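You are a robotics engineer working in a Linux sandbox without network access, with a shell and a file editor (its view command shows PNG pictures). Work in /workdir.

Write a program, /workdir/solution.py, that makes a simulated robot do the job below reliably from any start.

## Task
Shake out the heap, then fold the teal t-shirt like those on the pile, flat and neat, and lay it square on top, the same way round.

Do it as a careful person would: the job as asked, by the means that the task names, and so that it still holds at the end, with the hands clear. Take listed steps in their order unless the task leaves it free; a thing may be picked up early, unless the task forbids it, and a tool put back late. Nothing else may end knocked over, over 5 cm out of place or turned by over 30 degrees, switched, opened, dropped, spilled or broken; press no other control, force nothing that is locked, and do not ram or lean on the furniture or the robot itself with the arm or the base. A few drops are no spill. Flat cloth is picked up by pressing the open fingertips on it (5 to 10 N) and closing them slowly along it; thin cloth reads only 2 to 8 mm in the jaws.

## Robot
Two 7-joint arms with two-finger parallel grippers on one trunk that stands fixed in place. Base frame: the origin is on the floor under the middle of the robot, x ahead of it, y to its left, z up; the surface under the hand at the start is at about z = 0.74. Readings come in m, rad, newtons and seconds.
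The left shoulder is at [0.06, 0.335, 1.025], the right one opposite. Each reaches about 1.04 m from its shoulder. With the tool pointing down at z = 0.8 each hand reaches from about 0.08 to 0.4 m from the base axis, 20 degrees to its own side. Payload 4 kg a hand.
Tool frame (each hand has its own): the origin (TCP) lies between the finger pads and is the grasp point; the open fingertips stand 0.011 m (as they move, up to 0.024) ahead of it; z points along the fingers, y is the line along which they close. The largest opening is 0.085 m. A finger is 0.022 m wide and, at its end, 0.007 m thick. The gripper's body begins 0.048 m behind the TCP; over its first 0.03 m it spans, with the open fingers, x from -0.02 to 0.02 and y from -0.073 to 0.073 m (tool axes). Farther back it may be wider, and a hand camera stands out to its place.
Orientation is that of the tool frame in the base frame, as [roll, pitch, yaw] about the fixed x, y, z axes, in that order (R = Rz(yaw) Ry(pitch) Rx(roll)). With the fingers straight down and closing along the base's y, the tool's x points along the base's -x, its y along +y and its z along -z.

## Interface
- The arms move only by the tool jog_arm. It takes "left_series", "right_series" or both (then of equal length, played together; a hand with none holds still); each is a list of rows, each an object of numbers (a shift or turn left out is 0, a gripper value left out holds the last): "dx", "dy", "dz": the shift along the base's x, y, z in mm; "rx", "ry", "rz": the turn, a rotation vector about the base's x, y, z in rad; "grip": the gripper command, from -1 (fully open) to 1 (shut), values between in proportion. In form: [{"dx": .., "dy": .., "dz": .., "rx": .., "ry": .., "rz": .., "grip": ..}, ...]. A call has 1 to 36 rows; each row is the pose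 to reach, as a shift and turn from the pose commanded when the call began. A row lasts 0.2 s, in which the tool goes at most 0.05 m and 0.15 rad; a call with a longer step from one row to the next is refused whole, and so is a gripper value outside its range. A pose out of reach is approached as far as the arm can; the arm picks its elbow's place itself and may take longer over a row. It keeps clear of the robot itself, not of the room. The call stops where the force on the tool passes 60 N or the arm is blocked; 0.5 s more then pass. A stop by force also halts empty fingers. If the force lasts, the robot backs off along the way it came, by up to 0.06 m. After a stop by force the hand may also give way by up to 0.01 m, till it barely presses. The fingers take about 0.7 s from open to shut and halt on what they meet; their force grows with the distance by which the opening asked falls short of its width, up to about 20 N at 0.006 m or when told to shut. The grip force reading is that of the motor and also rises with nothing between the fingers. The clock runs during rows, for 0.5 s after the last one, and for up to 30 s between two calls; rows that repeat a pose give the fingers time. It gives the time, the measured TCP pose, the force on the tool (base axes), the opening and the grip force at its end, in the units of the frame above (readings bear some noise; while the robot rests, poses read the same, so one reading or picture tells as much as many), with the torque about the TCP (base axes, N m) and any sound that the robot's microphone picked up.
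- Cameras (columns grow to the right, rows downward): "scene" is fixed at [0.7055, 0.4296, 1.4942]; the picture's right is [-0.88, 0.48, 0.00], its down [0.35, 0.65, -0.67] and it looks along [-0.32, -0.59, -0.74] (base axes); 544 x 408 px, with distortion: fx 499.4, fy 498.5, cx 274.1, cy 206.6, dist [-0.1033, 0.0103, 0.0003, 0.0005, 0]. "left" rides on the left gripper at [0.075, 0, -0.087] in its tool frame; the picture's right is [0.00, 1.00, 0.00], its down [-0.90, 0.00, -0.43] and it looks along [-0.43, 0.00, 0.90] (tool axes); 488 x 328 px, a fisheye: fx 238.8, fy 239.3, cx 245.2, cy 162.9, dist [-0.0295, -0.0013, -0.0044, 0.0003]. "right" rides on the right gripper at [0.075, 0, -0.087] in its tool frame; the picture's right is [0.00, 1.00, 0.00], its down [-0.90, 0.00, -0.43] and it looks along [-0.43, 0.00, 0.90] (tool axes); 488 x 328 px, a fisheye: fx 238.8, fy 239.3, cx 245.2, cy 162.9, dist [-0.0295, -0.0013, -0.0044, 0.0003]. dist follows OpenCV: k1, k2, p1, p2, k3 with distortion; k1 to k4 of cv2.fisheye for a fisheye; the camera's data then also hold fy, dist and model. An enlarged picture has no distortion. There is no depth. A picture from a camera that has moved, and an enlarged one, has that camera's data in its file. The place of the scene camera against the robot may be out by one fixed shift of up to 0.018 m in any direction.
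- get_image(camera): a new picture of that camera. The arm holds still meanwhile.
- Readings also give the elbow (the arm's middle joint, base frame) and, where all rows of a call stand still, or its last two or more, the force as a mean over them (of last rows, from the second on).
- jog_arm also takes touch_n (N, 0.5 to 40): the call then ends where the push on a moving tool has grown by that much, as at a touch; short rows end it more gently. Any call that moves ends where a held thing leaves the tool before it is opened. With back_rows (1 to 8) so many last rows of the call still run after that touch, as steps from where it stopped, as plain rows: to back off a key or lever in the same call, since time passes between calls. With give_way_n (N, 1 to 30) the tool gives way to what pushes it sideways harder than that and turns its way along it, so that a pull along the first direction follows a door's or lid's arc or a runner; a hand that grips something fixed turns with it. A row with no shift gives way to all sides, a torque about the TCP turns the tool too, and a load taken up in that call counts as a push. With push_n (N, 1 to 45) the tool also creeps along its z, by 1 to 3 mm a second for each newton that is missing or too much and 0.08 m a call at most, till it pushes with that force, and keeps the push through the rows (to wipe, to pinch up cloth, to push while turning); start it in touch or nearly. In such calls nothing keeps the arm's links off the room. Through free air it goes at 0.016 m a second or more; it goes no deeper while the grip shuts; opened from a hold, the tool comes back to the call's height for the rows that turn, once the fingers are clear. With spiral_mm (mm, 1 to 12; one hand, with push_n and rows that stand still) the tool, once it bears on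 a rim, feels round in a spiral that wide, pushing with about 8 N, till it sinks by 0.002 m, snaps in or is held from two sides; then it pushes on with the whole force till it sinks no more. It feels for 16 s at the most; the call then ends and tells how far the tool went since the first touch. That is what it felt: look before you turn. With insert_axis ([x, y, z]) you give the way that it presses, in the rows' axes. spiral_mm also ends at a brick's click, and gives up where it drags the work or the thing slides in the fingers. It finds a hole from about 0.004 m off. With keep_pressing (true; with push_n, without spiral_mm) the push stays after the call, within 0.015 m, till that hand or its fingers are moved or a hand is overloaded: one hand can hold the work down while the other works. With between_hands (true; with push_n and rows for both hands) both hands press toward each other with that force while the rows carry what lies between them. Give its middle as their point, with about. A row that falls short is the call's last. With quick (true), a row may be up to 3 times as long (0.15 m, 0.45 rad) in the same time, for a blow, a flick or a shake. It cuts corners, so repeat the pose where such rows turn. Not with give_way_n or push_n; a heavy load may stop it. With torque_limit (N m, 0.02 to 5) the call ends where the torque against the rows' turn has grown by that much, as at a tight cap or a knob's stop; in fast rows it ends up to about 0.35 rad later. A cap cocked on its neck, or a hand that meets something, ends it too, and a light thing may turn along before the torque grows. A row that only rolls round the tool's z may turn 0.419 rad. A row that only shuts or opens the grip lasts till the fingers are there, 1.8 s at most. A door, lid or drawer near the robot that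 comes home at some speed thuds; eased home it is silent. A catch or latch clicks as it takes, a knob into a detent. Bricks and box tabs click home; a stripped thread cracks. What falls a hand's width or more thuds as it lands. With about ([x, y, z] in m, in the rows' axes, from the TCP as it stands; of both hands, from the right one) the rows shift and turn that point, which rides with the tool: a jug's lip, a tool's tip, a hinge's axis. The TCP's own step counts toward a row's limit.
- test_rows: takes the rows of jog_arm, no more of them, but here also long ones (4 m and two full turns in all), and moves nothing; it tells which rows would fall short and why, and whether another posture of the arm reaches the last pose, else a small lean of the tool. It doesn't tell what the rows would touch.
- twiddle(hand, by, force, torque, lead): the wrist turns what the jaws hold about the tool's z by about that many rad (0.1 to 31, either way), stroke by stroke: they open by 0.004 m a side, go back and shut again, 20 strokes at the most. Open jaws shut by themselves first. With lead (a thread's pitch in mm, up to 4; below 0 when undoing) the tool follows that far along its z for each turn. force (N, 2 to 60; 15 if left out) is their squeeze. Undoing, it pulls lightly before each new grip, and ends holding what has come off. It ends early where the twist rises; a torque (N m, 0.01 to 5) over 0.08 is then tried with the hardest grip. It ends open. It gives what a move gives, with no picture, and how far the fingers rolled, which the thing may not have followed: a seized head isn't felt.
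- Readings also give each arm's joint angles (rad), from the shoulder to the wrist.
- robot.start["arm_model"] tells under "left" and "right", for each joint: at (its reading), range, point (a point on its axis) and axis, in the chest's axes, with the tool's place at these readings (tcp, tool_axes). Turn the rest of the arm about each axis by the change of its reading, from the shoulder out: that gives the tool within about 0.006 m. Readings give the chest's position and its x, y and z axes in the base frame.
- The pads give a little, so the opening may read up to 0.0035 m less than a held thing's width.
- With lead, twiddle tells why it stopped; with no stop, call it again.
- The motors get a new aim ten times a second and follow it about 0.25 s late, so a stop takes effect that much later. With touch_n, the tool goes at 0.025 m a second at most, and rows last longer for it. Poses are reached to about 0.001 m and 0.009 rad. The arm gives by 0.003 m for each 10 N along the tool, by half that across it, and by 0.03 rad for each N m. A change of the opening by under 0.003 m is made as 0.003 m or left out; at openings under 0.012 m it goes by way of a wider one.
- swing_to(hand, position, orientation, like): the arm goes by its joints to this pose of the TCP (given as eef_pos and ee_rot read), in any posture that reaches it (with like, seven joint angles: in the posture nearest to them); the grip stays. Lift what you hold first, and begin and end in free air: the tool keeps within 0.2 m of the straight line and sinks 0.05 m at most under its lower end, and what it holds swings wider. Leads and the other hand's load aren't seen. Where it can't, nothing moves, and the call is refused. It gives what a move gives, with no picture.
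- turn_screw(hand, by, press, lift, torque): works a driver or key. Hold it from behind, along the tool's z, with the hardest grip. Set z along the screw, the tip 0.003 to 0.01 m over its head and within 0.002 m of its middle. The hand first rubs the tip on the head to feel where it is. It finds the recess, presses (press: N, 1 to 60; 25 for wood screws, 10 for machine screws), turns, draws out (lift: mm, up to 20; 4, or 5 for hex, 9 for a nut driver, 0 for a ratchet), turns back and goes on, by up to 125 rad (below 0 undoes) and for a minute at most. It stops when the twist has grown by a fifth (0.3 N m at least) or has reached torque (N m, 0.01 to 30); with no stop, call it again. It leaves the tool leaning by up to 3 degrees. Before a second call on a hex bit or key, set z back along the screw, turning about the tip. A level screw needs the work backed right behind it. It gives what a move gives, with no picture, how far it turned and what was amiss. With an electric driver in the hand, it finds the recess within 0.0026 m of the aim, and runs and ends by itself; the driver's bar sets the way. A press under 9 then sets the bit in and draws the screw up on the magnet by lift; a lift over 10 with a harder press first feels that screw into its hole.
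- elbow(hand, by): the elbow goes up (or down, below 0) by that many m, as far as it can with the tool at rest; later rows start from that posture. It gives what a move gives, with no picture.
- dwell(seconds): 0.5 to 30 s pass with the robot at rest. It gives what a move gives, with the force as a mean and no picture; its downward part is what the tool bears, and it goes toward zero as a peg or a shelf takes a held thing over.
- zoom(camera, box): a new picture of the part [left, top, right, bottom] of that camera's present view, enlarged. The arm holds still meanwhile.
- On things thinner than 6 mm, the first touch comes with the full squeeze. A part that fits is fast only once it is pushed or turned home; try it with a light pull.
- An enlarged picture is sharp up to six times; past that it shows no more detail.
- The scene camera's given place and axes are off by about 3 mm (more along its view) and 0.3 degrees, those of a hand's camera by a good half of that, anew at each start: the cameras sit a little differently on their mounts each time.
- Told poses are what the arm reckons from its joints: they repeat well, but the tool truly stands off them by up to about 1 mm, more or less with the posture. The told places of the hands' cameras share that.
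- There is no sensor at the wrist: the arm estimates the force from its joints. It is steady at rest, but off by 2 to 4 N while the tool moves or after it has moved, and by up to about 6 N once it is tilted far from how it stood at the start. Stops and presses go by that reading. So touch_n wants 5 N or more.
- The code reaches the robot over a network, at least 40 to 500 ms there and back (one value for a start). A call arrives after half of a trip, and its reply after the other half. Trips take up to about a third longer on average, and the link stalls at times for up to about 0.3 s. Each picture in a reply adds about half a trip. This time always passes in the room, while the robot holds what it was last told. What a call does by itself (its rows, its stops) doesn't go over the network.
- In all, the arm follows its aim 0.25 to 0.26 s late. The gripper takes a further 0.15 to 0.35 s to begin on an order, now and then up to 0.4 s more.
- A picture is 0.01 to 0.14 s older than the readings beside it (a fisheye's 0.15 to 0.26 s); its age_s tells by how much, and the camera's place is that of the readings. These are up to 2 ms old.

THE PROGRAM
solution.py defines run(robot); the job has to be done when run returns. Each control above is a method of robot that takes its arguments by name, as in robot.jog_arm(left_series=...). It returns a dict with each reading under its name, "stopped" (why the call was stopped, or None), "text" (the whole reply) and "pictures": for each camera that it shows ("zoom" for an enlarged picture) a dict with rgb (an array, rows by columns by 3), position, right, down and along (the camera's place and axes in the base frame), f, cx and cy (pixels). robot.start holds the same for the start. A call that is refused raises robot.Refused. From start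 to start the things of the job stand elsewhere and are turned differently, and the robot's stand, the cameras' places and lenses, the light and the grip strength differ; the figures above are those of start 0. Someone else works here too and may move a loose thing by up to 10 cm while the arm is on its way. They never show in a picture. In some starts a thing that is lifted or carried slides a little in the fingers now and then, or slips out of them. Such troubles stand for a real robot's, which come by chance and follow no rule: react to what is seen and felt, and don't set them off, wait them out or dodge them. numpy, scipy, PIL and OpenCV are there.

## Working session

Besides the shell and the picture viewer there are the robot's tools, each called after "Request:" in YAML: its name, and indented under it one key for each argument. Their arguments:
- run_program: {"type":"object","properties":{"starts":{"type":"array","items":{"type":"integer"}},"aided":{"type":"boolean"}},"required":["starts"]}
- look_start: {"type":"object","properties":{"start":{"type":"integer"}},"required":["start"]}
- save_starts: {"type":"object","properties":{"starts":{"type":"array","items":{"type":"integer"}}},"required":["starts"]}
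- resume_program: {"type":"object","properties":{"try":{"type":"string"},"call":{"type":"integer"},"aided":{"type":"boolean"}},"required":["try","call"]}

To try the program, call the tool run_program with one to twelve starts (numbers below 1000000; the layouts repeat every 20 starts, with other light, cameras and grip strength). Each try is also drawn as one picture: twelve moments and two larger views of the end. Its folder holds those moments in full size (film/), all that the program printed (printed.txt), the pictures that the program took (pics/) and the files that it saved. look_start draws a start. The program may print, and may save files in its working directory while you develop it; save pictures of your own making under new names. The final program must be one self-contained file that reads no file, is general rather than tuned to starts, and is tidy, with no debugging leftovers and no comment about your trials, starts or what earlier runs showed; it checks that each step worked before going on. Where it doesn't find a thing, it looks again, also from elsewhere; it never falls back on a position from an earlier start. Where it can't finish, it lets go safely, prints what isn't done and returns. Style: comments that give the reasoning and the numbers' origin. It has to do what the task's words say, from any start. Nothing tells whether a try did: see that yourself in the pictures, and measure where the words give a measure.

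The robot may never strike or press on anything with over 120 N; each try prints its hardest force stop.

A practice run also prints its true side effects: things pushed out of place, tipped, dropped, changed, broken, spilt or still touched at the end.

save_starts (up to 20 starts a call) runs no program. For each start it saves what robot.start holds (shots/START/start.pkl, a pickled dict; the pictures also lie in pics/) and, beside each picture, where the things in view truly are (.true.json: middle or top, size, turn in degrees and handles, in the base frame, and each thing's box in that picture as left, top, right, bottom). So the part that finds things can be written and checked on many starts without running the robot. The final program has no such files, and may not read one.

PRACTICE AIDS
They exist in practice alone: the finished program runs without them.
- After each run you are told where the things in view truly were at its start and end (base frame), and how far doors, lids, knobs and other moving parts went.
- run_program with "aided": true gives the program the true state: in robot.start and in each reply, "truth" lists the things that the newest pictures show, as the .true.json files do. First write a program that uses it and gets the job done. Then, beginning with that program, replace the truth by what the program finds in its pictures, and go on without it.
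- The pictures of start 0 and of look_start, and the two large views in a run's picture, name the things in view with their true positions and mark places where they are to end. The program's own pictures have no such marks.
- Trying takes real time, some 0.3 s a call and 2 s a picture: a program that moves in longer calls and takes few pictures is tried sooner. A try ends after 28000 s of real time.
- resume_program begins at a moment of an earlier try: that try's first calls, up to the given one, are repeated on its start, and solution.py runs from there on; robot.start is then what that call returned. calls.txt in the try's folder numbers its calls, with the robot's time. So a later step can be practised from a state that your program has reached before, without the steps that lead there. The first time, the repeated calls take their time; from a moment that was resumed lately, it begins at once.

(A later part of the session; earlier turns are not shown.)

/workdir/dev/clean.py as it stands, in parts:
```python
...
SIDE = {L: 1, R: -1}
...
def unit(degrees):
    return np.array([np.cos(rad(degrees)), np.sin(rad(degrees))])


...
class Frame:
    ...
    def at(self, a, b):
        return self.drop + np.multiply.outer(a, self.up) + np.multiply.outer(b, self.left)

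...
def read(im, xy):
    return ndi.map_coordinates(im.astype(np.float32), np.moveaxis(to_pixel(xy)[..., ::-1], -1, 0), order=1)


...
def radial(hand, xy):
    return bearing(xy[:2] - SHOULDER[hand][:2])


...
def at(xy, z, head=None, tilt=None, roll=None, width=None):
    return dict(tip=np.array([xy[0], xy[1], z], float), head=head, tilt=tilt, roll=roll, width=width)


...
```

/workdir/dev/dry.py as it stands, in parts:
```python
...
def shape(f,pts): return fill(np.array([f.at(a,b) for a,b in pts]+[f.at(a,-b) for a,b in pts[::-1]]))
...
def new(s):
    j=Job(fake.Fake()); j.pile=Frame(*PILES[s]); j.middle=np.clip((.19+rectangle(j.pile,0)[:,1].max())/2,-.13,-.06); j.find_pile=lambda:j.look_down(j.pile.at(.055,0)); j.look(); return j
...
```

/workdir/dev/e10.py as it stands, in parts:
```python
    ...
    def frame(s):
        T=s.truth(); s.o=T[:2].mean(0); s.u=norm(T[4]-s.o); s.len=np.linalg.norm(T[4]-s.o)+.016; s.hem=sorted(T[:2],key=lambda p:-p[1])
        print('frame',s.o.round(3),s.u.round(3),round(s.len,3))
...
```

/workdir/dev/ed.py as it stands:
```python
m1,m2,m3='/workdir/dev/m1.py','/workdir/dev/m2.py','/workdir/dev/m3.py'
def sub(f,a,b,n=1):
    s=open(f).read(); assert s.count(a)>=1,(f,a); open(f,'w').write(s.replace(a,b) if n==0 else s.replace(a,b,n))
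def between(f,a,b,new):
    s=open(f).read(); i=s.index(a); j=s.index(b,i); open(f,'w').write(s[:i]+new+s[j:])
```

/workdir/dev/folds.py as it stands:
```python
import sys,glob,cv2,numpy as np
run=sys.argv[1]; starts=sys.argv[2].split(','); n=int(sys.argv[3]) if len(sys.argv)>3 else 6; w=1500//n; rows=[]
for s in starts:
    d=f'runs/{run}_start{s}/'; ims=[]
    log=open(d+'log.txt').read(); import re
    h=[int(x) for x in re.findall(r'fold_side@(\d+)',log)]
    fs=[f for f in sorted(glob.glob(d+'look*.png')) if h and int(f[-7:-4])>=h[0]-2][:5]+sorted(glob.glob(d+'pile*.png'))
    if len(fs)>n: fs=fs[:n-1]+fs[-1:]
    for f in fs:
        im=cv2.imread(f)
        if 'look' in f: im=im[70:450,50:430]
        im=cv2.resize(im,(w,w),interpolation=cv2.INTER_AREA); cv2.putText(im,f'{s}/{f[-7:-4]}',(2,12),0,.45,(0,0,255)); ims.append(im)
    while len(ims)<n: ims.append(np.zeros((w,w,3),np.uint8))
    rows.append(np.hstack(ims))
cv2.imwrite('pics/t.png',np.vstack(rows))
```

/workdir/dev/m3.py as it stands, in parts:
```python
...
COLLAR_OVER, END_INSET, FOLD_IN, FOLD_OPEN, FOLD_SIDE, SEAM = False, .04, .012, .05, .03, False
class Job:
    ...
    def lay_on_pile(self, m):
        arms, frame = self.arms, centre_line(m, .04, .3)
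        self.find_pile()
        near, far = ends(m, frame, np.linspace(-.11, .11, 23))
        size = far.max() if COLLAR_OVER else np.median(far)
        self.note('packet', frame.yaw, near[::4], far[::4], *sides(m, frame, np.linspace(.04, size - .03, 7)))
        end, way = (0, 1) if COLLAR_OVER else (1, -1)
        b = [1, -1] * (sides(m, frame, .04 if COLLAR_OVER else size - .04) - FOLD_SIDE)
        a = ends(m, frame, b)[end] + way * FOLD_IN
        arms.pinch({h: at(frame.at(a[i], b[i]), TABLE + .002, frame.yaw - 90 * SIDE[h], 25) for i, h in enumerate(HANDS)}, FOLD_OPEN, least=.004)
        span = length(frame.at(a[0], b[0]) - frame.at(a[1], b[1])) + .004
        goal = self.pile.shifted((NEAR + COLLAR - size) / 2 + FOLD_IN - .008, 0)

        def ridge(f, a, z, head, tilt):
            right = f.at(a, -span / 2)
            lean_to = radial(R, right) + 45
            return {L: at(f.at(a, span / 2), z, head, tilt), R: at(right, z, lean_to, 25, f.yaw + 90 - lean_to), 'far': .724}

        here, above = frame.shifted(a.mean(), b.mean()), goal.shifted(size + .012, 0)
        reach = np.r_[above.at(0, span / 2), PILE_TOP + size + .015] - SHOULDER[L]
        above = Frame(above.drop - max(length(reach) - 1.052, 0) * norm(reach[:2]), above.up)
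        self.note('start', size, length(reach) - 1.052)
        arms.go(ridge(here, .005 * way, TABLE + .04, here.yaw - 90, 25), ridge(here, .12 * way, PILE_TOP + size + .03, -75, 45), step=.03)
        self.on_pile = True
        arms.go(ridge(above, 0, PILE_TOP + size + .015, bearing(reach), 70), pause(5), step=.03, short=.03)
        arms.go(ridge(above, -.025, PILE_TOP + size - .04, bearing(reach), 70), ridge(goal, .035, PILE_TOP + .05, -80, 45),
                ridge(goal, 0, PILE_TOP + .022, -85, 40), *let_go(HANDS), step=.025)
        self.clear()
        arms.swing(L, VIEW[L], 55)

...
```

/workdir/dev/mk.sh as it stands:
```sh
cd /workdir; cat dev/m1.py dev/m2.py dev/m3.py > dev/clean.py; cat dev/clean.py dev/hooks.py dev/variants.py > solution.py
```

```bash
cd /tmp/w; cat > d2.py <<'E'
import sys; sys.argv=['x','']+sys.argv[1:]
exec(open('/workdir/dev/dry.py').read())
j=new(8); r=j.arms.robot
print(r.start['arm_model']['right']['range'])
j0=r.jog_arm
def jog(**k):
    o=j0(**k); print('jog',np.round(o['right_eef_pos'],2),r.q['right'].round(1),np.round(o['right_elbow'],2),'| L',np.round(o['left_eef_pos'],2),r.q['left'].round(1),np.round(o['left_elbow'],2)); return o
r.jog_arm=jog
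f=Frame(np.array([.28,j.middle]),unit(2))
j.lay_on_pile(shape(Frame(f.at(.7,0),-f.up) if COLLAR_OVER else f,PACK))
E
python3 d2.py | cut -c1-230; cat /workdir/dev/kin.py
```

```text
    ['new', 'look', 'clear'] gap 0.23 low 0.97 q1 [0.1 0. ] [0.1 0. ] [np.float64(2.7), np.float64(2.4)]
[[-3.05433, 3.05433], [-2.19911, 2.19911], [-3.05433, 3.05433], [0.03491, 2.53073], [-3.05433, 3.05433], [-2.04204, 2.04204], [-3.05433, 3.05433]]
jog [ 0.63 -0.17  0.77] [-0.3  1.1 -0.7  1.4  0.2  0.8  1.4] [ 0.41 -0.44  1.23] | L [0.62 0.05 0.77] [-0.   1.1 -0.6  1.3  0.2  0.7  1.2] [0.43 0.35 1.23]
jog [ 0.63 -0.17  0.77] [-0.3  1.1 -0.7  1.4  0.2  0.8  1.4] [ 0.41 -0.44  1.23] | L [0.62 0.05 0.77] [-0.   1.1 -0.6  1.3  0.2  0.7  1.2] [0.43 0.35 1.23]
jog [ 0.63 -0.17  0.77] [-0.3  1.1 -0.6  1.4  0.1  0.8  1.5] [ 0.41 -0.43  1.23] | L [0.62 0.05 0.77] [-0.   1.1 -0.5  1.3  0.1  0.7  1.3] [0.42 0.34 1.24]
jog [ 0.5  -0.19  1.19] [-0.5  0.2 -0.8  1.3 -0.2  1.4  1.4] [ 0.14 -0.38  1.43] | L [0.5  0.06 1.18] [-0.4  0.2 -0.8  1.5 -0.6  1.1  1.2] [0.14 0.38 1.43]
jog [ 0.67 -0.57  1.17] [-0.7  0.8 -0.6  0.4  0.1  1.7  2.2] [ 0.29 -0.51  1.33] | L [ 0.6  -0.33  1.16] [ 0.9  0.7  0.1  1.2 -0.5  0.1  0.4] [0.23 0.12 1.35]
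    ['lay_on_pile', 'jog'] gap 0.09 low 0.87 q1 [ 0.9 -1.7] [ 1.2 -0.7] [np.float64(0.8), np.float64(3.0)]
jog [ 0.32 -0.67  0.82] [-1.7  0.7 -0.7  2.1  0.   0.2  3. ] [ 0.03 -0.58  1.36] | L [ 0.26 -0.44  0.82] [ 1.2  1.  -0.   1.2 -0.6  0.3  0.8] [ 0.18 -0.01  1.25]
    ['lay_on_pile', 'clear', 'jog'] gap 0.09 low 0.95 q1 [ 1.3 -1.8] [ 1.3 -1.8] [np.float64(0.7), np.float64(3.0)]
jog [ 0.32 -0.67  0.9 ] [-1.8  0.5 -0.8  2.1 -0.   0.5  3. ] [ 0.01 -0.52  1.4 ] | L [ 0.26 -0.44  0.9 ] [ 1.3  0.9  0.1  1.2 -0.6  0.4  0.7] [0.15 0.01 1.29]
import numpy as np, pickle
from scipy.spatial.transform import Rotation as Rot
S=pickle.load(open('/workdir/shots/0/start.pkl','rb'))
K=[.015]
def tool(head,tilt,roll=0.):
    return Rot.from_euler('z',head)*Rot.from_euler('y',-tilt)*Rot.from_matrix(np.diag([1.,-1,-1]))*Rot.from_euler('z',roll)
def fk(h,q,full=False):
    m=S['arm_model'][h]; R=np.eye(3); t=np.zeros(3); ax=[];pt=[]
    for i in range(7):
        a=np.array(m['axis'][i]);a/=np.linalg.norm(a); p=np.array(m['point'][i])
        ax.append(R@a); pt.append(R@p+t+[0,0,1.025])
        Q=Rot.from_rotvec(a*(q[i]-m['at'][i])).as_matrix()
        t=R@(p-Q@p)+t; R=R@Q
    P=R@m['tcp']+t+[0,0,1.025]; T=R@np.array(m['tool_axes']).T
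    return (P,T,np.array(ax),np.array(pt)) if full else (P,T)
def track(h,q,P,R,it=50):
    q=np.array(q,float); lim=np.array(S['arm_model'][h]['range'])
    for _ in range(it):
        p,T,ax,pt=fk(h,q,True)
        e=np.r_[P-p,0.3*(R*Rot.from_matrix(T).inv()).as_rotvec()]
        if np.linalg.norm(e)<3e-4: break
        J=np.vstack([np.cross(ax,p-pt).T,0.3*ax.T])
        Ji=J.T@np.linalg.inv(J@J.T+1e-4*np.eye(6))
        dq=Ji@e
        if _==0: dq=dq+(np.eye(7)-Ji@J)@(np.array(S[h+'_joint angles'])-q)*K[0]
        q=np.clip(q+dq*min(1,.1/(abs(dq).max()+1e-9)),lim[:,0],lim[:,1])
    return q,np.linalg.norm(e)

def skeleton(h,q):
    p,T,ax,pt=fk(h,q,True); N=[pt[1],pt[3],pt[5],p-.06*T[:,2],p+.02*T[:,2]]; rs=[(.05,.05),(.05,.045),(.045,.05),(.04,.012)]
    P=[];r=[]
    for a,b,(r0,r1) in zip(N,N[1:],rs):
        u=np.linspace(0,1,8); P+=list(a+u[:,None]*(b-a)); r+=list(r0+u*(r1-r0))
    P.append(p-.087*T[:,2]+.075*T[:,0]); r.append(.035)
    return np.array(P),np.array(r)
def gap(q):
    (A,ra),(B,rb)=[skeleton(h,q[h]) for h in('left','right')]
    return (np.linalg.norm(A[:,None]-B,axis=2)-ra[:,None]-rb).min()
```

```bash
cd /workdir; python3 - <<'E'
exec(open('/workdir/dev/ed.py').read())
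between(m3,"            right = f.at(a, -span / 2)","\n        here, above","""            right = f.at(a, -span / 2)
            return {L: at(f.at(a, span / 2), z, head, tilt), R: at(right, z, radial(R, right), 0, f.yaw - 90 - radial(R, right)), 'far': .724}
""")
sub(m3,"TABLE + .002, frame.yaw - 90 * SIDE[h], 25)","TABLE + .002, frame.yaw - 90, {L: 25, R: -10}[h])")
E
sh dev/mk.sh; cd /tmp/w; python3 d2.py | cut -c1-230; python3 d2.py COLLAR_OVER=True | cut -c1-230; python3 /workdir/dev/dry.py f 2>&1 | grep -v "fold_side\|look\|swing gap 0.03" | cut -c1-200;  python3 /workdir/dev/dry.py f COLLAR_OVER=True 2>&1 | grep -v "fold_side\|look\|swing gap 0.03"| cut -c1-200
```

```text
    ['new', 'look', 'clear'] gap 0.23 low 0.97 q1 [0.1 0. ] [0.1 0. ] [np.float64(2.7), np.float64(2.4)]
[[-3.05433, 3.05433], [-2.19911, 2.19911], [-3.05433, 3.05433], [0.03491, 2.53073], [-3.05433, 3.05433], [-2.04204, 2.04204], [-3.05433, 3.05433]]
jog [ 0.63 -0.17  0.77] [-0.1  1.  -0.5  1.3  0.3  0.9 -2. ] [ 0.41 -0.36  1.25] | L [0.62 0.05 0.77] [-0.   1.1 -0.6  1.3  0.2  0.7  1.2] [0.43 0.35 1.23]
jog [ 0.63 -0.17  0.77] [-0.1  1.  -0.5  1.3  0.3  0.9 -2. ] [ 0.41 -0.36  1.25] | L [0.62 0.05 0.77] [-0.   1.1 -0.6  1.3  0.2  0.7  1.2] [0.43 0.35 1.23]
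jog [ 0.63 -0.17  0.77] [ 0.   1.  -0.3  1.3  0.2  0.8 -1.8] [ 0.41 -0.33  1.26] | L [0.62 0.05 0.77] [-0.   1.1 -0.5  1.3  0.1  0.7  1.3] [0.42 0.34 1.24]
jog [ 0.51 -0.18  1.19] [ 0.3  0.4 -0.1  0.9  0.1  1.9 -1.9] [ 0.23 -0.29  1.41] | L [0.5  0.06 1.18] [-0.4  0.2 -0.8  1.5 -0.6  1.1  1.2] [0.14 0.38 1.43]
jog [ 0.68 -0.56  1.17] [-0.4  0.8 -0.   0.4  0.   1.7 -0.9] [ 0.33 -0.44  1.33] | L [ 0.6  -0.33  1.16] [ 0.9  0.7  0.1  1.2 -0.5  0.1  0.5] [0.23 0.12 1.35]
jog [ 0.33 -0.67  0.82] [-0.8  0.6  0.1  1.9 -0.1  0.7 -0.3] [ 0.21 -0.51  1.37] | L [ 0.26 -0.44  0.82] [ 1.2  1.  -0.   1.2 -0.6  0.3  0.8] [ 0.18 -0.01  1.25]
jog [ 0.33 -0.67  0.9 ] [-0.8  0.5  0.1  1.8 -0.1  0.9 -0.3] [ 0.18 -0.47  1.4 ] | L [ 0.26 -0.44  0.9 ] [ 1.3  0.9  0.1  1.2 -0.6  0.4  0.7] [0.15 0.01 1.29]
    ['new', 'look', 'clear'] gap 0.23 low 0.97 q1 [0.1 0. ] [0.1 0. ] [np.float64(2.7), np.float64(2.4)]
[[-3.05433, 3.05433], [-2.19911, 2.19911], [-3.05433, 3.05433], [0.03491, 2.53073], [-3.05433, 3.05433], [-2.04204, 2.04204], [-3.05433, 3.05433]]
jog [ 0.64 -0.17  0.77] [-0.1  1.  -0.5  1.3  0.3  0.9 -1.9] [ 0.42 -0.36  1.24] | L [0.63 0.05 0.77] [-0.   1.1 -0.6  1.3  0.2  0.7  1.2] [0.43 0.35 1.22]
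jog [ 0.64 -0.17  0.77] [-0.1  1.  -0.5  1.3  0.3  0.9 -1.9] [ 0.42 -0.36  1.24] | L [0.63 0.05 0.77] [-0.   1.1 -0.6  1.3  0.2  0.7  1.2] [0.43 0.35 1.22]
jog [ 0.64 -0.17  0.77] [ 0.   1.  -0.3  1.3  0.1  0.9 -1.8] [ 0.41 -0.33  1.25] | L [0.63 0.05 0.77] [-0.   1.1 -0.5  1.3  0.1  0.7  1.3] [0.43 0.34 1.23]
jog [ 0.75 -0.17  1.19] [ 0.2  0.7 -0.1  0.4  0.1  1.5 -1.8] [ 0.34 -0.28  1.34] | L [0.75 0.07 1.18] [-0.   0.9 -0.6  0.3 -0.3  1.5  1. ] [0.4  0.35 1.28]
jog [ 0.68 -0.56  1.17] [-0.4  0.8 -0.1  0.4  0.1  1.7 -0.9] [ 0.32 -0.44  1.33] | L [ 0.61 -0.33  1.16] [ 0.9  0.7  0.1  1.2 -0.5  0.1  0.4] [0.23 0.12 1.35]
jog [ 0.33 -0.67  0.82] [-0.9  0.6  0.1  1.9 -0.   0.7 -0.3] [ 0.21 -0.51  1.38] | L [ 0.26 -0.44  0.82] [ 1.3  1.  -0.   1.2 -0.6  0.3  0.8] [ 0.18 -0.01  1.25]
jog [ 0.33 -0.67  0.9 ] [-0.9  0.5  0.1  1.8 -0.   0.9 -0.3] [ 0.18 -0.47  1.4 ] | L [ 0.26 -0.44  0.9 ] [ 1.3  0.9  0.1  1.2 -0.6  0.4  0.7] [0.15 0.01 1.29]
     flat 1.969 -0.002 [0.037 0.013 0.005 0.016 0.005 0.016 0.038] [0.683 0.682 0.682 0.682 0.682 0.681 0.681] [0.228 0.228] [0.299 0.301]
side 7 right
     flap 0.078 0.145
side 7 left
     flap 0.078 0.107
over
     strip 1.872 0.0 [0.139 0.14  0.14  0.14  0.14  0.14  0.14  0.14  0.14  0.14  0.141] [0.142 0.142 0.141 0.141 0.141 0.141 0.141 0.141 0.141 0.141 0.141]
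     over 0.68 [0.665 0.664] [ 0.1   -0.101] [0.045 0.046]
pile
     packet 2.131 [0.017 0.    0.009 0.015 0.005 0.01 ] [0.355 0.357 0.356 0.356 0.357 0.357] [0.14  0.141 0.141 0.141 0.141 0.141 0.14 ] [0.141 0.141 0.14  0.14  0.14  0.14  0.142]
     start 0.356 -0.117
side 8 right
side 8 left
over
pile
     start 0.356 -0.16
side 12 right
side 12 left
over
    ['<lambda>', 'fold_over', 'pinch'] gap 0.13 low 0.79 q1 [ 0.3 -0. ] [ 0.3 -0. ] [np.float64(-0.7), np.float64(-0.0)]
pile
     start 0.356 0.063
side 18 right
side 18 left
over
    ['<lambda>', 'fold_over', 'pinch'] gap 0.13 low 0.79 q1 [ 0.3 -0. ] [ 0.3 -0. ] [np.float64(-0.7), np.float64(-0.0)]
pile
     start 0.356 -0.043
    ['<lambda>', 'lay_on_pile', 'clear'] gap 0.06 low 0.95 q1 [ 1.3 -1. ] [ 1.3 -1. ] [np.float64(0.3), np.float64(-0.2)]
side 10 right
side 10 left
over
    ['<lambda>', 'fold_over', 'pinch'] gap 0.13 low 0.79 q1 [ 0.3 -0. ] [ 0.3 -0. ] [np.float64(-0.7), np.float64(-0.0)]
pile
     start 0.356 0.018
     flat 1.969 -0.002 [0.037 0.013 0.005 0.016 0.005 0.016 0.038] [0.683 0.682 0.682 0.682 0.682 0.681 0.681] [0.228 0.228] [0.299 0.301]
side 7 right
     flap 0.078 0.145
side 7 left
     flap 0.078 0.107
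over
     strip 1.872 0.0 [0.139 0.14  0.14  0.14  0.14  0.14  0.14  0.14  0.14  0.14  0.141] [0.142 0.142 0.141 0.141 0.141 0.141 0.141 0.141 0.141 0.141 0.141]
     over 0.68 [0.029 0.029] [ 0.101 -0.1  ] [0.656 0.656]
pile
     packet 1.978 [0.    0.001 0.001 0.    0.001 0.001] [0.339 0.356 0.348 0.343 0.353 0.348] [0.14  0.141 0.14  0.139 0.14  0.14  0.136] [0.139 0.141 0.14  0.14  0.139 0.141 0.137]
     start 0.357 -0.116
side 8 right
side 8 left
over
pile
     start 0.358 -0.159
side 12 right
side 12 left
over
pile
     start 0.358 0.064
side 18 right
side 18 left
over
pile
     start 0.358 -0.043
    ['<lambda>', 'lay_on_pile', 'clear'] gap 0.06 low 0.95 q1 [ 1.3 -1. ] [ 1.3 -1. ] [np.float64(0.3), np.float64(-0.3)]
side 10 right
side 10 left
over
pile
     start 0.358 0.019
```

Request:
run_program:
  starts: [2,10,14,19,5,9,22,30,34,39,12,15]
  aided: true

```text
start 2: the program ran to its end; ended at 417 s after 113 calls; force stops 0; side effects: tee is still touched; picture: runs/018_start2/film.png
truly, at the start (base frame, m): teal t-shirt middle [0.498, -0.122, 0.78], its own corners (two of the hem, then the upper outer ends) [[0.372, -0.118, 0.742], [0.519, -0.111, 0.741], [0.4, -0.244, 0.741], [0.42, -0.058, 0.741]], the middle of its top edge [0.633, -0.152, 0.743], 13% lying open
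truly, at the end (base frame, m): teal t-shirt middle [0.449, -0.109, 0.748], its own corners (two of the hem, then the upper outer ends) [[0.598, -0.187, 0.745], [0.29, -0.349, 0.76], [0.745, -0.245, 0.746], [0.276, 0.127, 0.748]], the middle of its top edge [0.588, 0.097, 0.742], 55% lying open; folded t-shirt middle [0.436, -0.557, 0.769], turned -90.0 degrees; folded t-shirt middle [0.451, -0.555, 0.749], turned -92.0 degrees
variant 2 {}
not done: a move ended early: out of reach
time limit
shake_out@7 752 hang_by@28 700 lay_from_hem@40 494 fold_side@55 fold_side@64 fold_over@73 recover@79 shake_out@87 778 calls 103 real 3170

start 10: the program ran to its end; ended at 399 s after 110 calls; force stops 0; side effects: none; picture: runs/018_start10/film.png
truly, at the start (base frame, m): teal t-shirt middle [0.498, -0.122, 0.78], its own corners (two of the hem, then the upper outer ends) [[0.372, -0.118, 0.742], [0.519, -0.111, 0.741], [0.4, -0.244, 0.741], [0.42, -0.058, 0.741]], the middle of its top edge [0.633, -0.152, 0.743], 13% lying open
truly, at the end (base frame, m): teal t-shirt middle [0.41, -0.627, 0.792], its own corners (two of the hem, then the upper outer ends) [[0.61, -0.551, 0.782], [0.537, -0.82, 0.759], [0.485, -0.675, 0.793], [0.483, -0.574, 0.802]], the middle of its top edge [0.571, -0.63, 0.785], 29% lying open
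variant 10 {'END_INSET': 0.025}
shake_out@7 764 hang_by@28 612 lay_from_hem@40 481 fold_side@53 fold_side@62 fold_over@71 lay_on_pile@83 calls 98 real 2823

start 14: the program ran to its end; ended at 433 s after 106 calls; force stops 0; side effects: none; picture: runs/018_start14/film.png
truly, at the start (base frame, m): teal t-shirt middle [0.498, -0.122, 0.78], its own corners (two of the hem, then the upper outer ends) [[0.372, -0.118, 0.742], [0.519, -0.111, 0.741], [0.4, -0.244, 0.741], [0.419, -0.058, 0.741]], the middle of its top edge [0.633, -0.152, 0.743], 13% lying open
truly, at the end (base frame, m): teal t-shirt middle [0.419, -0.629, 0.794], its own corners (two of the hem, then the upper outer ends) [[0.576, -0.483, 0.787], [0.587, -0.743, 0.788], [0.504, -0.731, 0.8], [0.482, -0.59, 0.792]], the middle of its top edge [0.578, -0.595, 0.782], 27% lying open
variant 14 {'FOLD_IN': 0.025, 'FOLD_OPEN': 0.04}
shake_out@7 732 hang_by@28 611 lay_from_hem@40 464 fold_side@53 fold_side@62 fold_over@71 lay_on_pile@81 calls 94 real 3054

start 19: the program ran to its end; ended at 402 s after 106 calls; force stops 0; side effects: none; picture: runs/018_start19/film.png
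truly, at the start (base frame, m): teal t-shirt middle [0.498, -0.122, 0.78], its own corners (two of the hem, then the upper outer ends) [[0.372, -0.118, 0.742], [0.519, -0.111, 0.741], [0.4, -0.244, 0.741], [0.42, -0.058, 0.741]], the middle of its top edge [0.633, -0.152, 0.743], 13% lying open
truly, at the end (base frame, m): teal t-shirt middle [0.436, -0.641, 0.794], its own corners (two of the hem, then the upper outer ends) [[0.521, -0.498, 0.781], [0.557, -0.785, 0.742], [0.523, -0.692, 0.798], [0.547, -0.479, 0.775]], the middle of its top edge [0.6, -0.732, 0.781], 31% lying open
variant 19 {'FOLD_SIDE': 0.045}
shake_out@7 777 hang_by@28 667 lay_from_hem@40 461 fold_side@53 fold_side@62 fold_over@71 lay_on_pile@81 calls 94 real 2810

start 5: the program ran to its end; ended at 448 s after 122 calls; force stops 0; side effects: none; picture: runs/018_start5/film.png
truly, at the start (base frame, m): teal t-shirt middle [0.494, -0.145, 0.793], its own corners (two of the hem, then the upper outer ends) [[0.574, -0.175, 0.742], [0.546, -0.161, 0.742], [0.591, -0.064, 0.751], [0.571, -0.097, 0.748]], the middle of its top edge [0.465, -0.153, 0.836], 11% lying open
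truly, at the end (base frame, m): teal t-shirt middle [0.419, -0.555, 0.795], its own corners (two of the hem, then the upper outer ends) [[0.542, -0.415, 0.788], [0.535, -0.658, 0.792], [0.514, -0.698, 0.761], [0.49, -0.393, 0.787]], the middle of its top edge [0.594, -0.528, 0.781], 29% lying open
variant 5 {'SEAM': True}
shake_out@7 578 hang_by@28 462 hang_by@40 472 lay_from_hem@52 440 fold_side@67 fold_side@76 fold_over@85 lay_on_pile@95 calls 108 real 3064

start 9: the program ran to its end; ended at 374 s after 103 calls; force stops 0; side effects: tee is still touched; picture: runs/018_start9/film.png
truly, at the start (base frame, m): teal t-shirt middle [0.494, -0.145, 0.793], its own corners (two of the hem, then the upper outer ends) [[0.574, -0.175, 0.742], [0.546, -0.161, 0.742], [0.591, -0.064, 0.751], [0.571, -0.097, 0.748]], the middle of its top edge [0.465, -0.153, 0.836], 11% lying open; folded t-shirt middle [0.452, -0.538, 0.769], turned -96.0 degrees; folded t-shirt middle [0.465, -0.543, 0.749], turned -97.0 degrees
truly, at the end (base frame, m): teal t-shirt middle [0.327, -0.125, 0.751], its own corners (two of the hem, then the upper outer ends) [[0.218, 0.05, 0.768], [0.32, 0.139, 0.741], [0.592, -0.29, 0.747], [0.374, -0.316, 0.741]], the middle of its top edge [0.27, -0.33, 0.756], 46% lying open; folded t-shirt middle [0.452, -0.538, 0.769], turned -96.0 degrees; folded t-shirt middle [0.465, -0.543, 0.749], turned -97.0 degrees
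variant 9 {'COLLAR_OVER': True}
not done: it found no way there; nothing moved
time limit
shake_out@7 773 hang_by@28 506 lay_from_hem@40 448 fold_side@53 fold_side@62 fold_over@71 recover@73 shake_out@78 586 calls 94 real 2667

start 22: the program ran to its end; ended at 378 s after 106 calls; force stops 0; side effects: none; picture: runs/018_start22/film.png
truly, at the start (base frame, m): teal t-shirt middle [0.498, -0.122, 0.78], its own corners (two of the hem, then the upper outer ends) [[0.372, -0.118, 0.742], [0.519, -0.111, 0.741], [0.4, -0.244, 0.741], [0.42, -0.058, 0.741]], the middle of its top edge [0.633, -0.152, 0.743], 13% lying open; folded t-shirt middle [0.436, -0.557, 0.769], turned -90.0 degrees
truly, at the end (base frame, m): teal t-shirt middle [0.412, -0.558, 0.792], its own corners (two of the hem, then the upper outer ends) [[0.522, -0.494, 0.792], [0.528, -0.614, 0.784], [0.486, -0.597, 0.787], [0.512, -0.515, 0.786]], the middle of its top edge [0.604, -0.568, 0.782], 29% lying open
variant 22 {'COLLAR_OVER': True, 'END_INSET': 0.025, 'FOLD_SIDE': 0.045}
shake_out@7 779 hang_by@28 664 lay_from_hem@40 455 fold_side@53 fold_side@62 fold_over@71 lay_on_pile@81 calls 94 real 2500

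start 30: the program ran to its end; ended at 394 s after 108 calls; force stops 0; side effects: none; picture: runs/018_start30/film.png
truly, at the start (base frame, m): teal t-shirt middle [0.498, -0.122, 0.78], its own corners (two of the hem, then the upper outer ends) [[0.372, -0.118, 0.742], [0.519, -0.111, 0.741], [0.4, -0.244, 0.741], [0.419, -0.058, 0.741]], the middle of its top edge [0.633, -0.152, 0.743], 13% lying open
truly, at the end (base frame, m): teal t-shirt middle [0.427, -0.63, 0.794], its own corners (two of the hem, then the upper outer ends) [[0.585, -0.542, 0.781], [0.541, -0.77, 0.798], [0.496, -0.68, 0.801], [0.508, -0.602, 0.797]], the middle of its top edge [0.599, -0.643, 0.781], 27% lying open
variant 30 {'FOLD_IN': 0.018, 'FOLD_OPEN': 0.065, 'FOLD_SIDE': 0.04}
shake_out@7 778 hang_by@28 625 lay_from_hem@40 472 fold_side@55 fold_side@64 fold_over@73 lay_on_pile@83 calls 96 real 2739

start 34: the program ran to its end; ended at 411 s after 105 calls; force stops 0; side effects: tee is still touched; picture: runs/018_start34/film.png
truly, at the start (base frame, m): teal t-shirt middle [0.498, -0.122, 0.78], its own corners (two of the hem, then the upper outer ends) [[0.372, -0.118, 0.742], [0.519, -0.111, 0.741], [0.4, -0.244, 0.741], [0.42, -0.058, 0.741]], the middle of its top edge [0.633, -0.152, 0.743], 13% lying open
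truly, at the end (base frame, m): teal t-shirt middle [0.431, -0.145, 0.748], its own corners (two of the hem, then the upper outer ends) [[0.284, 0.087, 0.755], [0.544, -0.063, 0.742], [0.288, -0.367, 0.756], [0.741, -0.019, 0.743]], the middle of its top edge [0.572, -0.36, 0.742], 56% lying open; folded t-shirt middle [0.445, -0.616, 0.749], turned -85.0 degrees; folded t-shirt middle [0.433, -0.627, 0.769], turned -84.0 degrees
variant 34 {'COLLAR_OVER': True, 'SEAM': True}
not done: it found no way there; nothing moved
time limit
shake_out@7 729 hang_by@28 593 lay_from_hem@40 471 fold_side@55 fold_side@64 fold_over@73 recover@75 shake_out@80 773 calls 96 real 3102

start 39: the program ran to its end; ended at 428 s after 108 calls; force stops 0; side effects: none; picture: runs/018_start39/film.png
truly, at the start (base frame, m): teal t-shirt middle [0.498, -0.122, 0.78], its own corners (two of the hem, then the upper outer ends) [[0.372, -0.118, 0.742], [0.519, -0.111, 0.741], [0.4, -0.244, 0.741], [0.42, -0.058, 0.741]], the middle of its top edge [0.633, -0.152, 0.743], 13% lying open
truly, at the end (base frame, m): teal t-shirt middle [0.404, -0.617, 0.789], its own corners (two of the hem, then the upper outer ends) [[0.54, -0.477, 0.764], [0.582, -0.744, 0.788], [0.483, -0.689, 0.788], [0.483, -0.487, 0.783]], the middle of its top edge [0.557, -0.616, 0.785], 32% lying open
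variant 39 {'END_INSET': 0.025, 'FOLD_SIDE': 0.022}
shake_out@7 777 hang_by@28 645 lay_from_hem@40 478 fold_side@53 fold_side@62 fold_over@71 lay_on_pile@83 calls 96 real 3028

start 12: the program ran to its end; ended at 337 s after 93 calls; force stops 0; side effects: tee is still touched; picture: runs/018_start12/film.png
truly, at the start (base frame, m): teal t-shirt middle [0.494, -0.145, 0.793], its own corners (two of the hem, then the upper outer ends) [[0.574, -0.175, 0.742], [0.546, -0.161, 0.742], [0.591, -0.064, 0.751], [0.571, -0.097, 0.748]], the middle of its top edge [0.465, -0.153, 0.836], 11% lying open
truly, at the end (base frame, m): teal t-shirt middle [0.336, -0.163, 0.749], its own corners (two of the hem, then the upper outer ends) [[0.296, 0.196, 0.759], [0.426, 0.138, 0.742], [0.484, -0.412, 0.741], [0.566, -0.228, 0.744]], the middle of its top edge [0.261, -0.391, 0.757], 47% lying open; folded t-shirt middle [0.459, -0.658, 0.769], turned -102.0 degrees; folded t-shirt middle [0.471, -0.658, 0.749], turned -103.0 degrees
variant 12 {}
not done: a move ended early: out of reach
time limit
shake_out@7 776 hang_by@28 641 lay_from_hem@40 466 hang_by@53 542 turn_over@58 recover@59 shake_out@67 670 calls 83 real 2920

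start 15: the program ran to its end; ended at 374 s after 107 calls; force stops 0; side effects: tee is still touched; picture: runs/018_start15/film.png
truly, at the start (base frame, m): teal t-shirt middle [0.494, -0.145, 0.793], its own corners (two of the hem, then the upper outer ends) [[0.574, -0.175, 0.742], [0.546, -0.16, 0.742], [0.591, -0.064, 0.751], [0.571, -0.097, 0.748]], the middle of its top edge [0.465, -0.153, 0.836], 11% lying open
truly, at the end (base frame, m): teal t-shirt middle [0.33, -0.125, 0.752], its own corners (two of the hem, then the upper outer ends) [[0.361, -0.047, 0.775], [0.282, 0.227, 0.72], [0.488, -0.276, 0.751], [0.518, -0.339, 0.751]], the middle of its top edge [0.256, -0.358, 0.774], 34% lying open; folded t-shirt middle [0.464, -0.522, 0.769], turned -81.0 degrees; folded t-shirt middle [0.475, -0.511, 0.749], turned -82.0 degrees
variant 15 {}
not done: a move ended early: out of reach
time limit
shake_out@7 714 hang_by@28 579 hang_by@40 679 lay_from_hem@52 458 hang_by@65 519 turn_over@70 recover@71 shake_out@79 611 calls 95 real 3130
```

```bash
cd /workdir; python3 dev/folds.py 018 10,14,19,5,22,30,39 5; cp pics/t.png pics/a.png;  python3 dev/folds.py 018 2,9,34 5; cp pics/t.png pics/b.png
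```

```text
(no output)
```

View /workdir/pics/a.png

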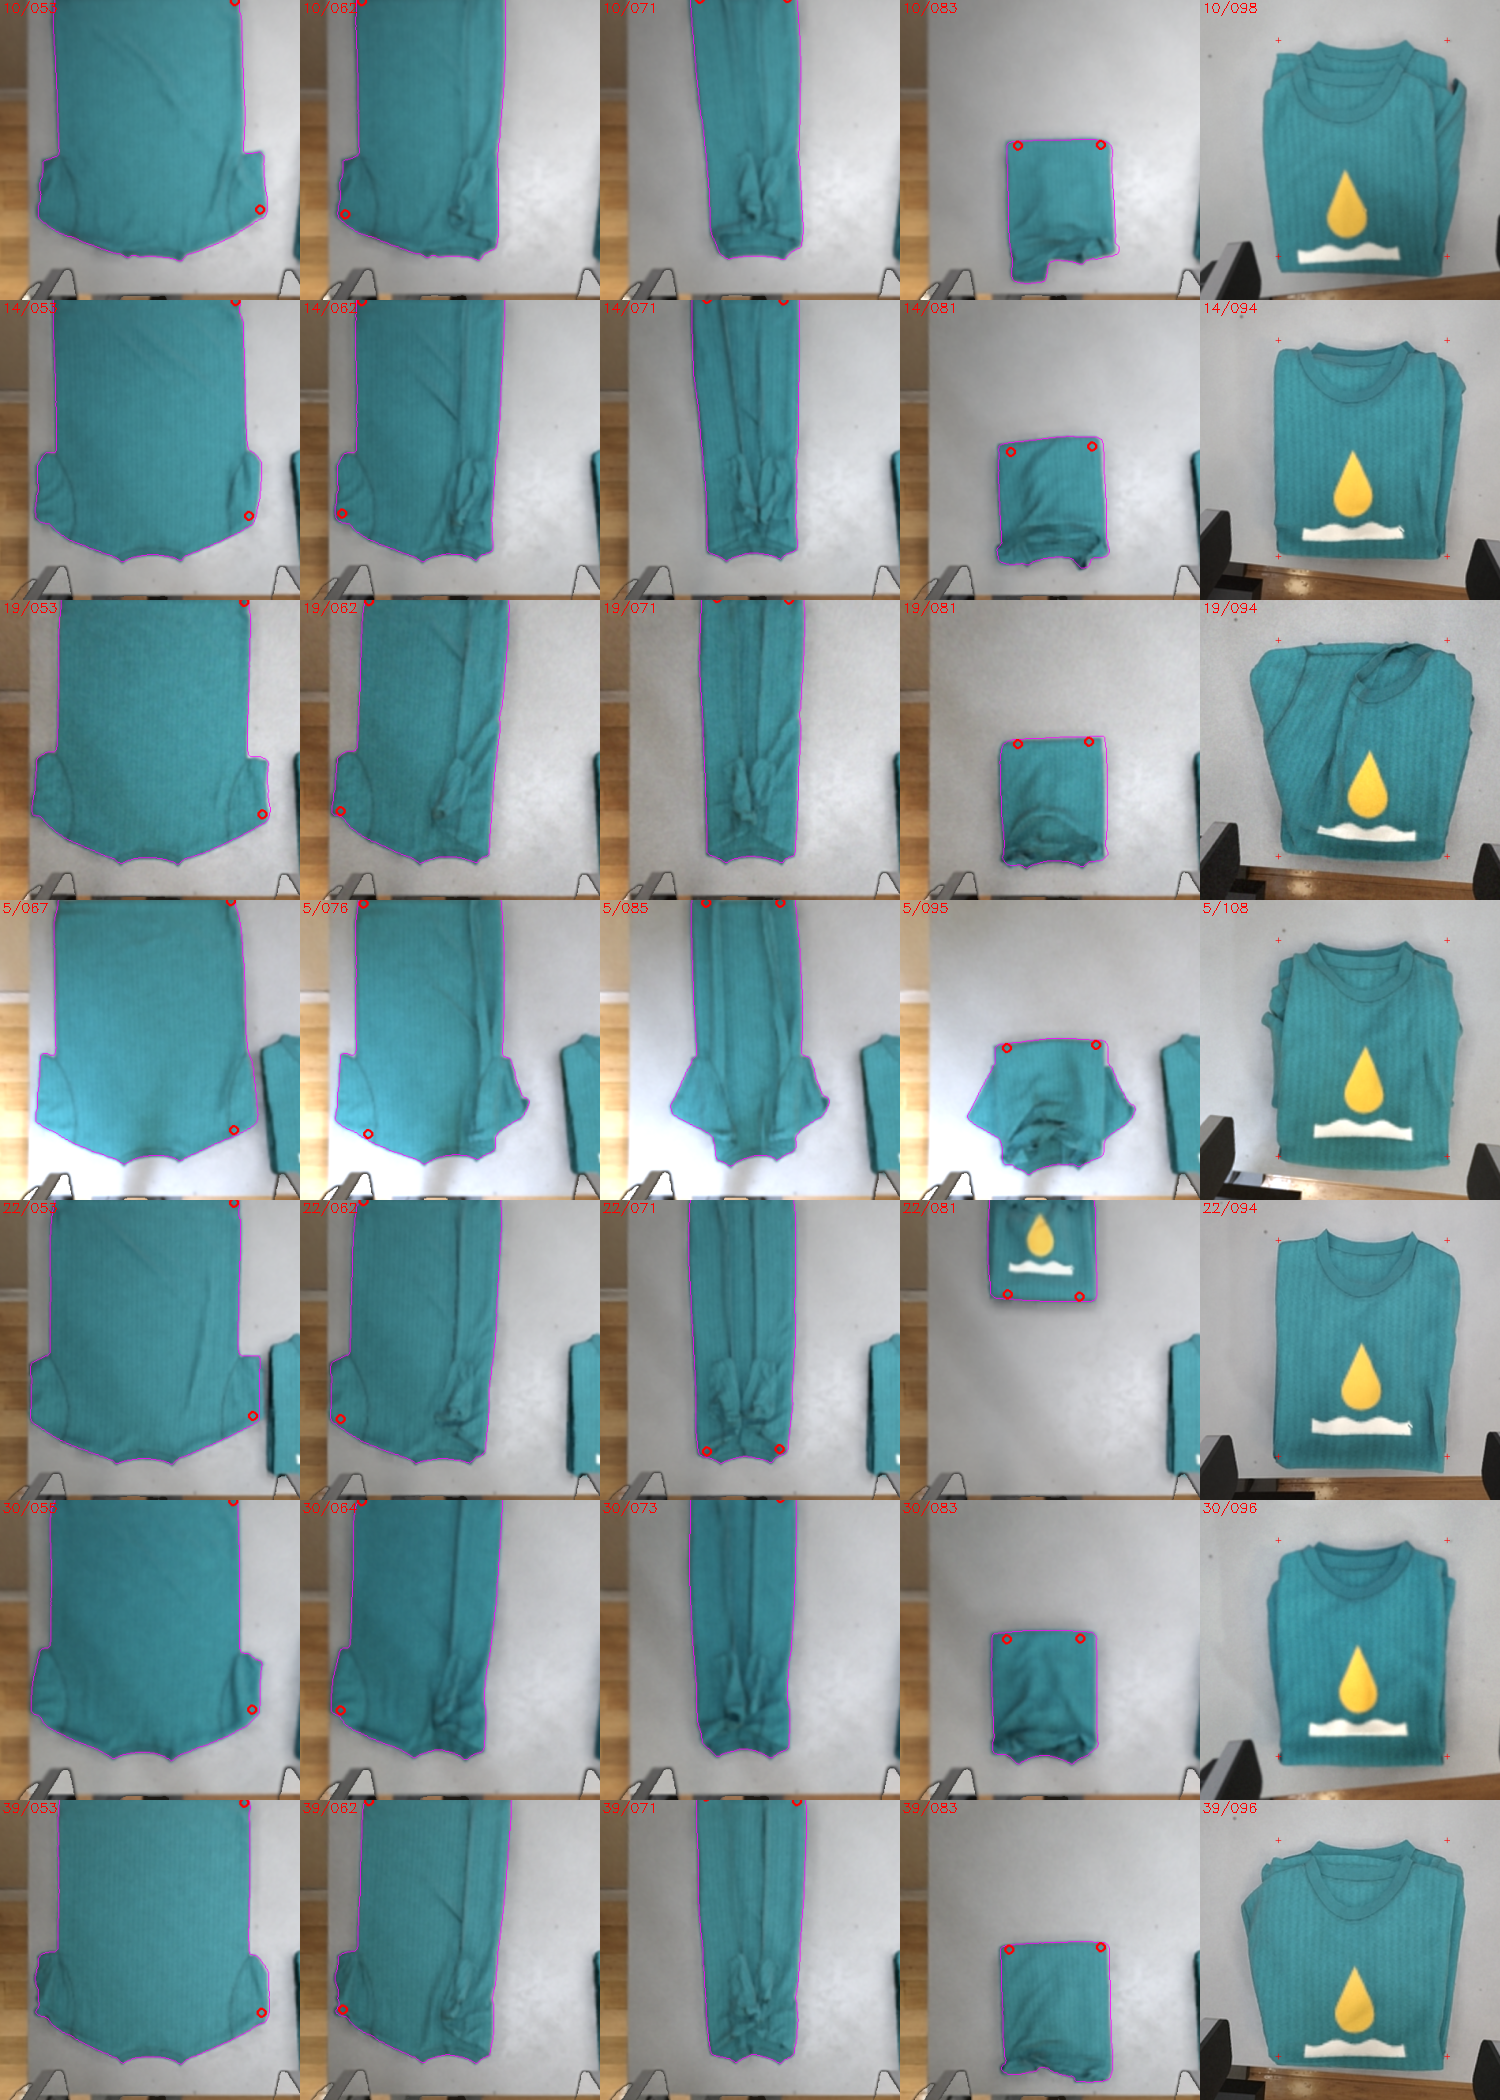

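```bash
cd /workdir; for s in 10 14 19 5 22 30 39 2 9 34; do echo "--- $s"; grep -E "^   (flat|flap|strip|over|packet|start|on pile)" runs/018_start$s/log.txt | cut -c1-200; tail -4 runs/018_start$s/log.txt | grep TRUE; done
```

```text
--- 10
   flat 2 -2 [41,22,4,14,18,26,45] [684,682,684,684,684,684,684] [236,231] [296,286]
   flap 85 127
   flap 77 142
   strip 3 0 [108,118,117,118,121,122,128,131,133,134,137] [114,117,118,117,119,124,127,133,135,135,135]
   over 677 [672,661] [112,-110] [38,49]
   packet 1 [64,58,51,58,4,0] [359,364,364,363,364,363] [129,130,135,134,133,134,135] [0,145,136,135,134,131,134]
   start 363 26
   on pile -39 26 3
   TRUE [[206,102],[162,-173],[95,-34],[83,66],[176,19]] [[-142,-124],[157,-178],[207,137],[-137,128]] 0.82
--- 14
   flat 2 10 [40,19,5,17,12,12,33] [678,681,682,684,684,685,685] [239,239] [300,276]
   flap 86 110
   flap 78 137
   strip 2 0 [116,114,114,119,121,125,127,134,137,135,135] [114,111,117,119,124,126,128,132,134,136,138]
   over 674 [666,656] [95,-98] [44,54]
   packet 1 [25,0,27,28,19,14] [332,333,334,331,328,325] [143,132,133,134,135,136,135] [142,135,136,137,134,133,132]
   start 332 -44
   on pile -7 16 1
   TRUE [[216,127],[198,-133],[117,-112],[111,31],[206,15]] [[-101,134],[-109,-122],[189,-152],[216,127]] 0.821
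--- 19
   flat -1 4 [37,18,9,16,9,14,33] [691,690,690,691,690,689,688] [240,240] [301,303]
   flap 87 149
   flap 81 139
   strip -187 -2 [113,116,116,118,122,124,127,131,133,133,131] [112,117,119,119,123,125,124,128,130,132,134]
   over 686 [673,668] [89,-94] [37,42]
   packet 1 [15,2,14,17,10,9] [332,331,331,330,329,328] [131,130,133,134,136,135,132] [133,131,134,135,135,136,135]
   start 330 -30
   on pile -8 -7 -4
   TRUE [[159,125],[174,-164],[147,-69],[187,142],[221,-115]] [[-99,107],[-110,-125],[213,-149],[202,164]] 0.832
--- 5
   flat 2 10 [43,21,10,20,13,13,32] [680,684,683,683,681,681,680] [237,236] [300,263]
   flap 76 72
   flap 72 72
   strip 2 -6 [97,153,203,172,141,134,136,136,136,135,135] [110,158,194,165,133,137,139,139,138,138,134]
   over 681 [671,664] [95,-93] [39,46]
   packet 199 [39,19,23,20,4,16] [340,342,344,345,339,335] [126,130,202,200,177,151,143] [115,137,193,205,174,156,144]
   start 342 -110
   on pile -1 -1 -2
   TRUE [[168,124],[136,-117],[111,-155],[119,151],[208,6]] [[-111,134],[-123,-134],[180,-144],[210,109]] 0.827
--- 22
   flat -1 -2 [39,18,7,13,4,15,32] [684,685,682,684,683,682,677] [238,238] [287,296]
   flap 85 139
   flap 71 123
   strip 515 0 [119,123,122,124,127,129,132,133,137,136,134] [112,120,123,127,130,132,131,134,134,135,135]
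   over 683 [30,34] [95,-89] [655,651]
   packet 1 [0,1,1,3,5,10] [321,326,323,319,334,323] [135,138,139,138,135,132,105] [136,135,134,135,136,133,122]
   start 334 -72
   on pile 3 3 -1
   TRUE [[146,62],[153,-58],[111,-41],[136,41],[228,-11]] [[-136,-127],[205,-144],[222,130],[-126,130]] 0.818
--- 30
   flat 365 6 [38,19,7,21,17,16,38] [687,686,686,686,685,685,685] [237,238] [291,293]
   flap 87 137
   flap 71 123
   strip 16 -2 [103,115,117,121,125,129,133,135,135,133,133] [118,120,114,116,124,128,132,134,134,136,136]
   over 678 [668,660] [93,-96] [42,50]
   packet 644 [25,0,17,23,12,20] [335,339,340,340,341,337] [134,131,133,134,134,135,133] [129,134,132,133,133,134,132]
   start 339 30
   on pile 0 8 268
   TRUE [[179,110],[158,-122],[105,-37],[109,42],[203,11]] [[-127,-124],[165,-143],[192,128],[-122,127]] 0.822
--- 39
   flat -300 2 [39,18,10,18,13,17,39] [687,689,689,691,688,688,688] [241,240] [298,295]
   flap 90 139
   flap 78 141
   strip 161 -8 [108,114,116,120,123,129,133,135,135,137,138] [113,119,111,119,124,128,132,134,138,140,141]
   over 681 [677,665] [113,-116] [33,45]
   packet 2 [1,0,18,27,40,28] [354,358,357,358,358,357] [144,136,138,139,137,138,138] [137,137,137,136,138,138,139]
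   start 358 -43
   on pile -33 14 3
   TRUE [[178,143],[201,-126],[106,-64],[121,137],[185,3]] [[-118,145],[-128,-129],[184,-160],[199,160]] 0.821
--- 2
   flat 1 10 [39,18,3,11,6,12,29] [676,676,675,675,675,673,676] [241,239] [300,281]
   flap 85 135
   flap 81 127
   strip 1 -2 [110,115,118,121,123,126,129,132,132,133,132] [111,120,119,120,120,119,126,132,133,134,133]
   over 678 [666,662] [91,-94] [44,48]
--- 9
   flat 196 -14 [32,10,15,21,5,23,47] [679,679,678,680,678,680,680] [239,238] [294,289]
   flap 76 110
   flap 72 130
   strip 3 0 [112,116,121,126,128,133,134,133,133,136,135] [106,127,126,124,125,130,134,137,136,135,135]
   over 686 [30,24] [73,-66] [655,661]
--- 34
   flat 2 14 [39,20,4,16,14,10,37] [678,680,679,679,681,681,680] [235,236] [292,281]
   flap 86 72
   flap 64 72
   strip 2 -2 [109,140,204,175,135,138,140,140,138,136,136] [106,148,198,171,138,139,139,139,137,137,135]
   over 683 [23,28] [70,-67] [662,657]
```

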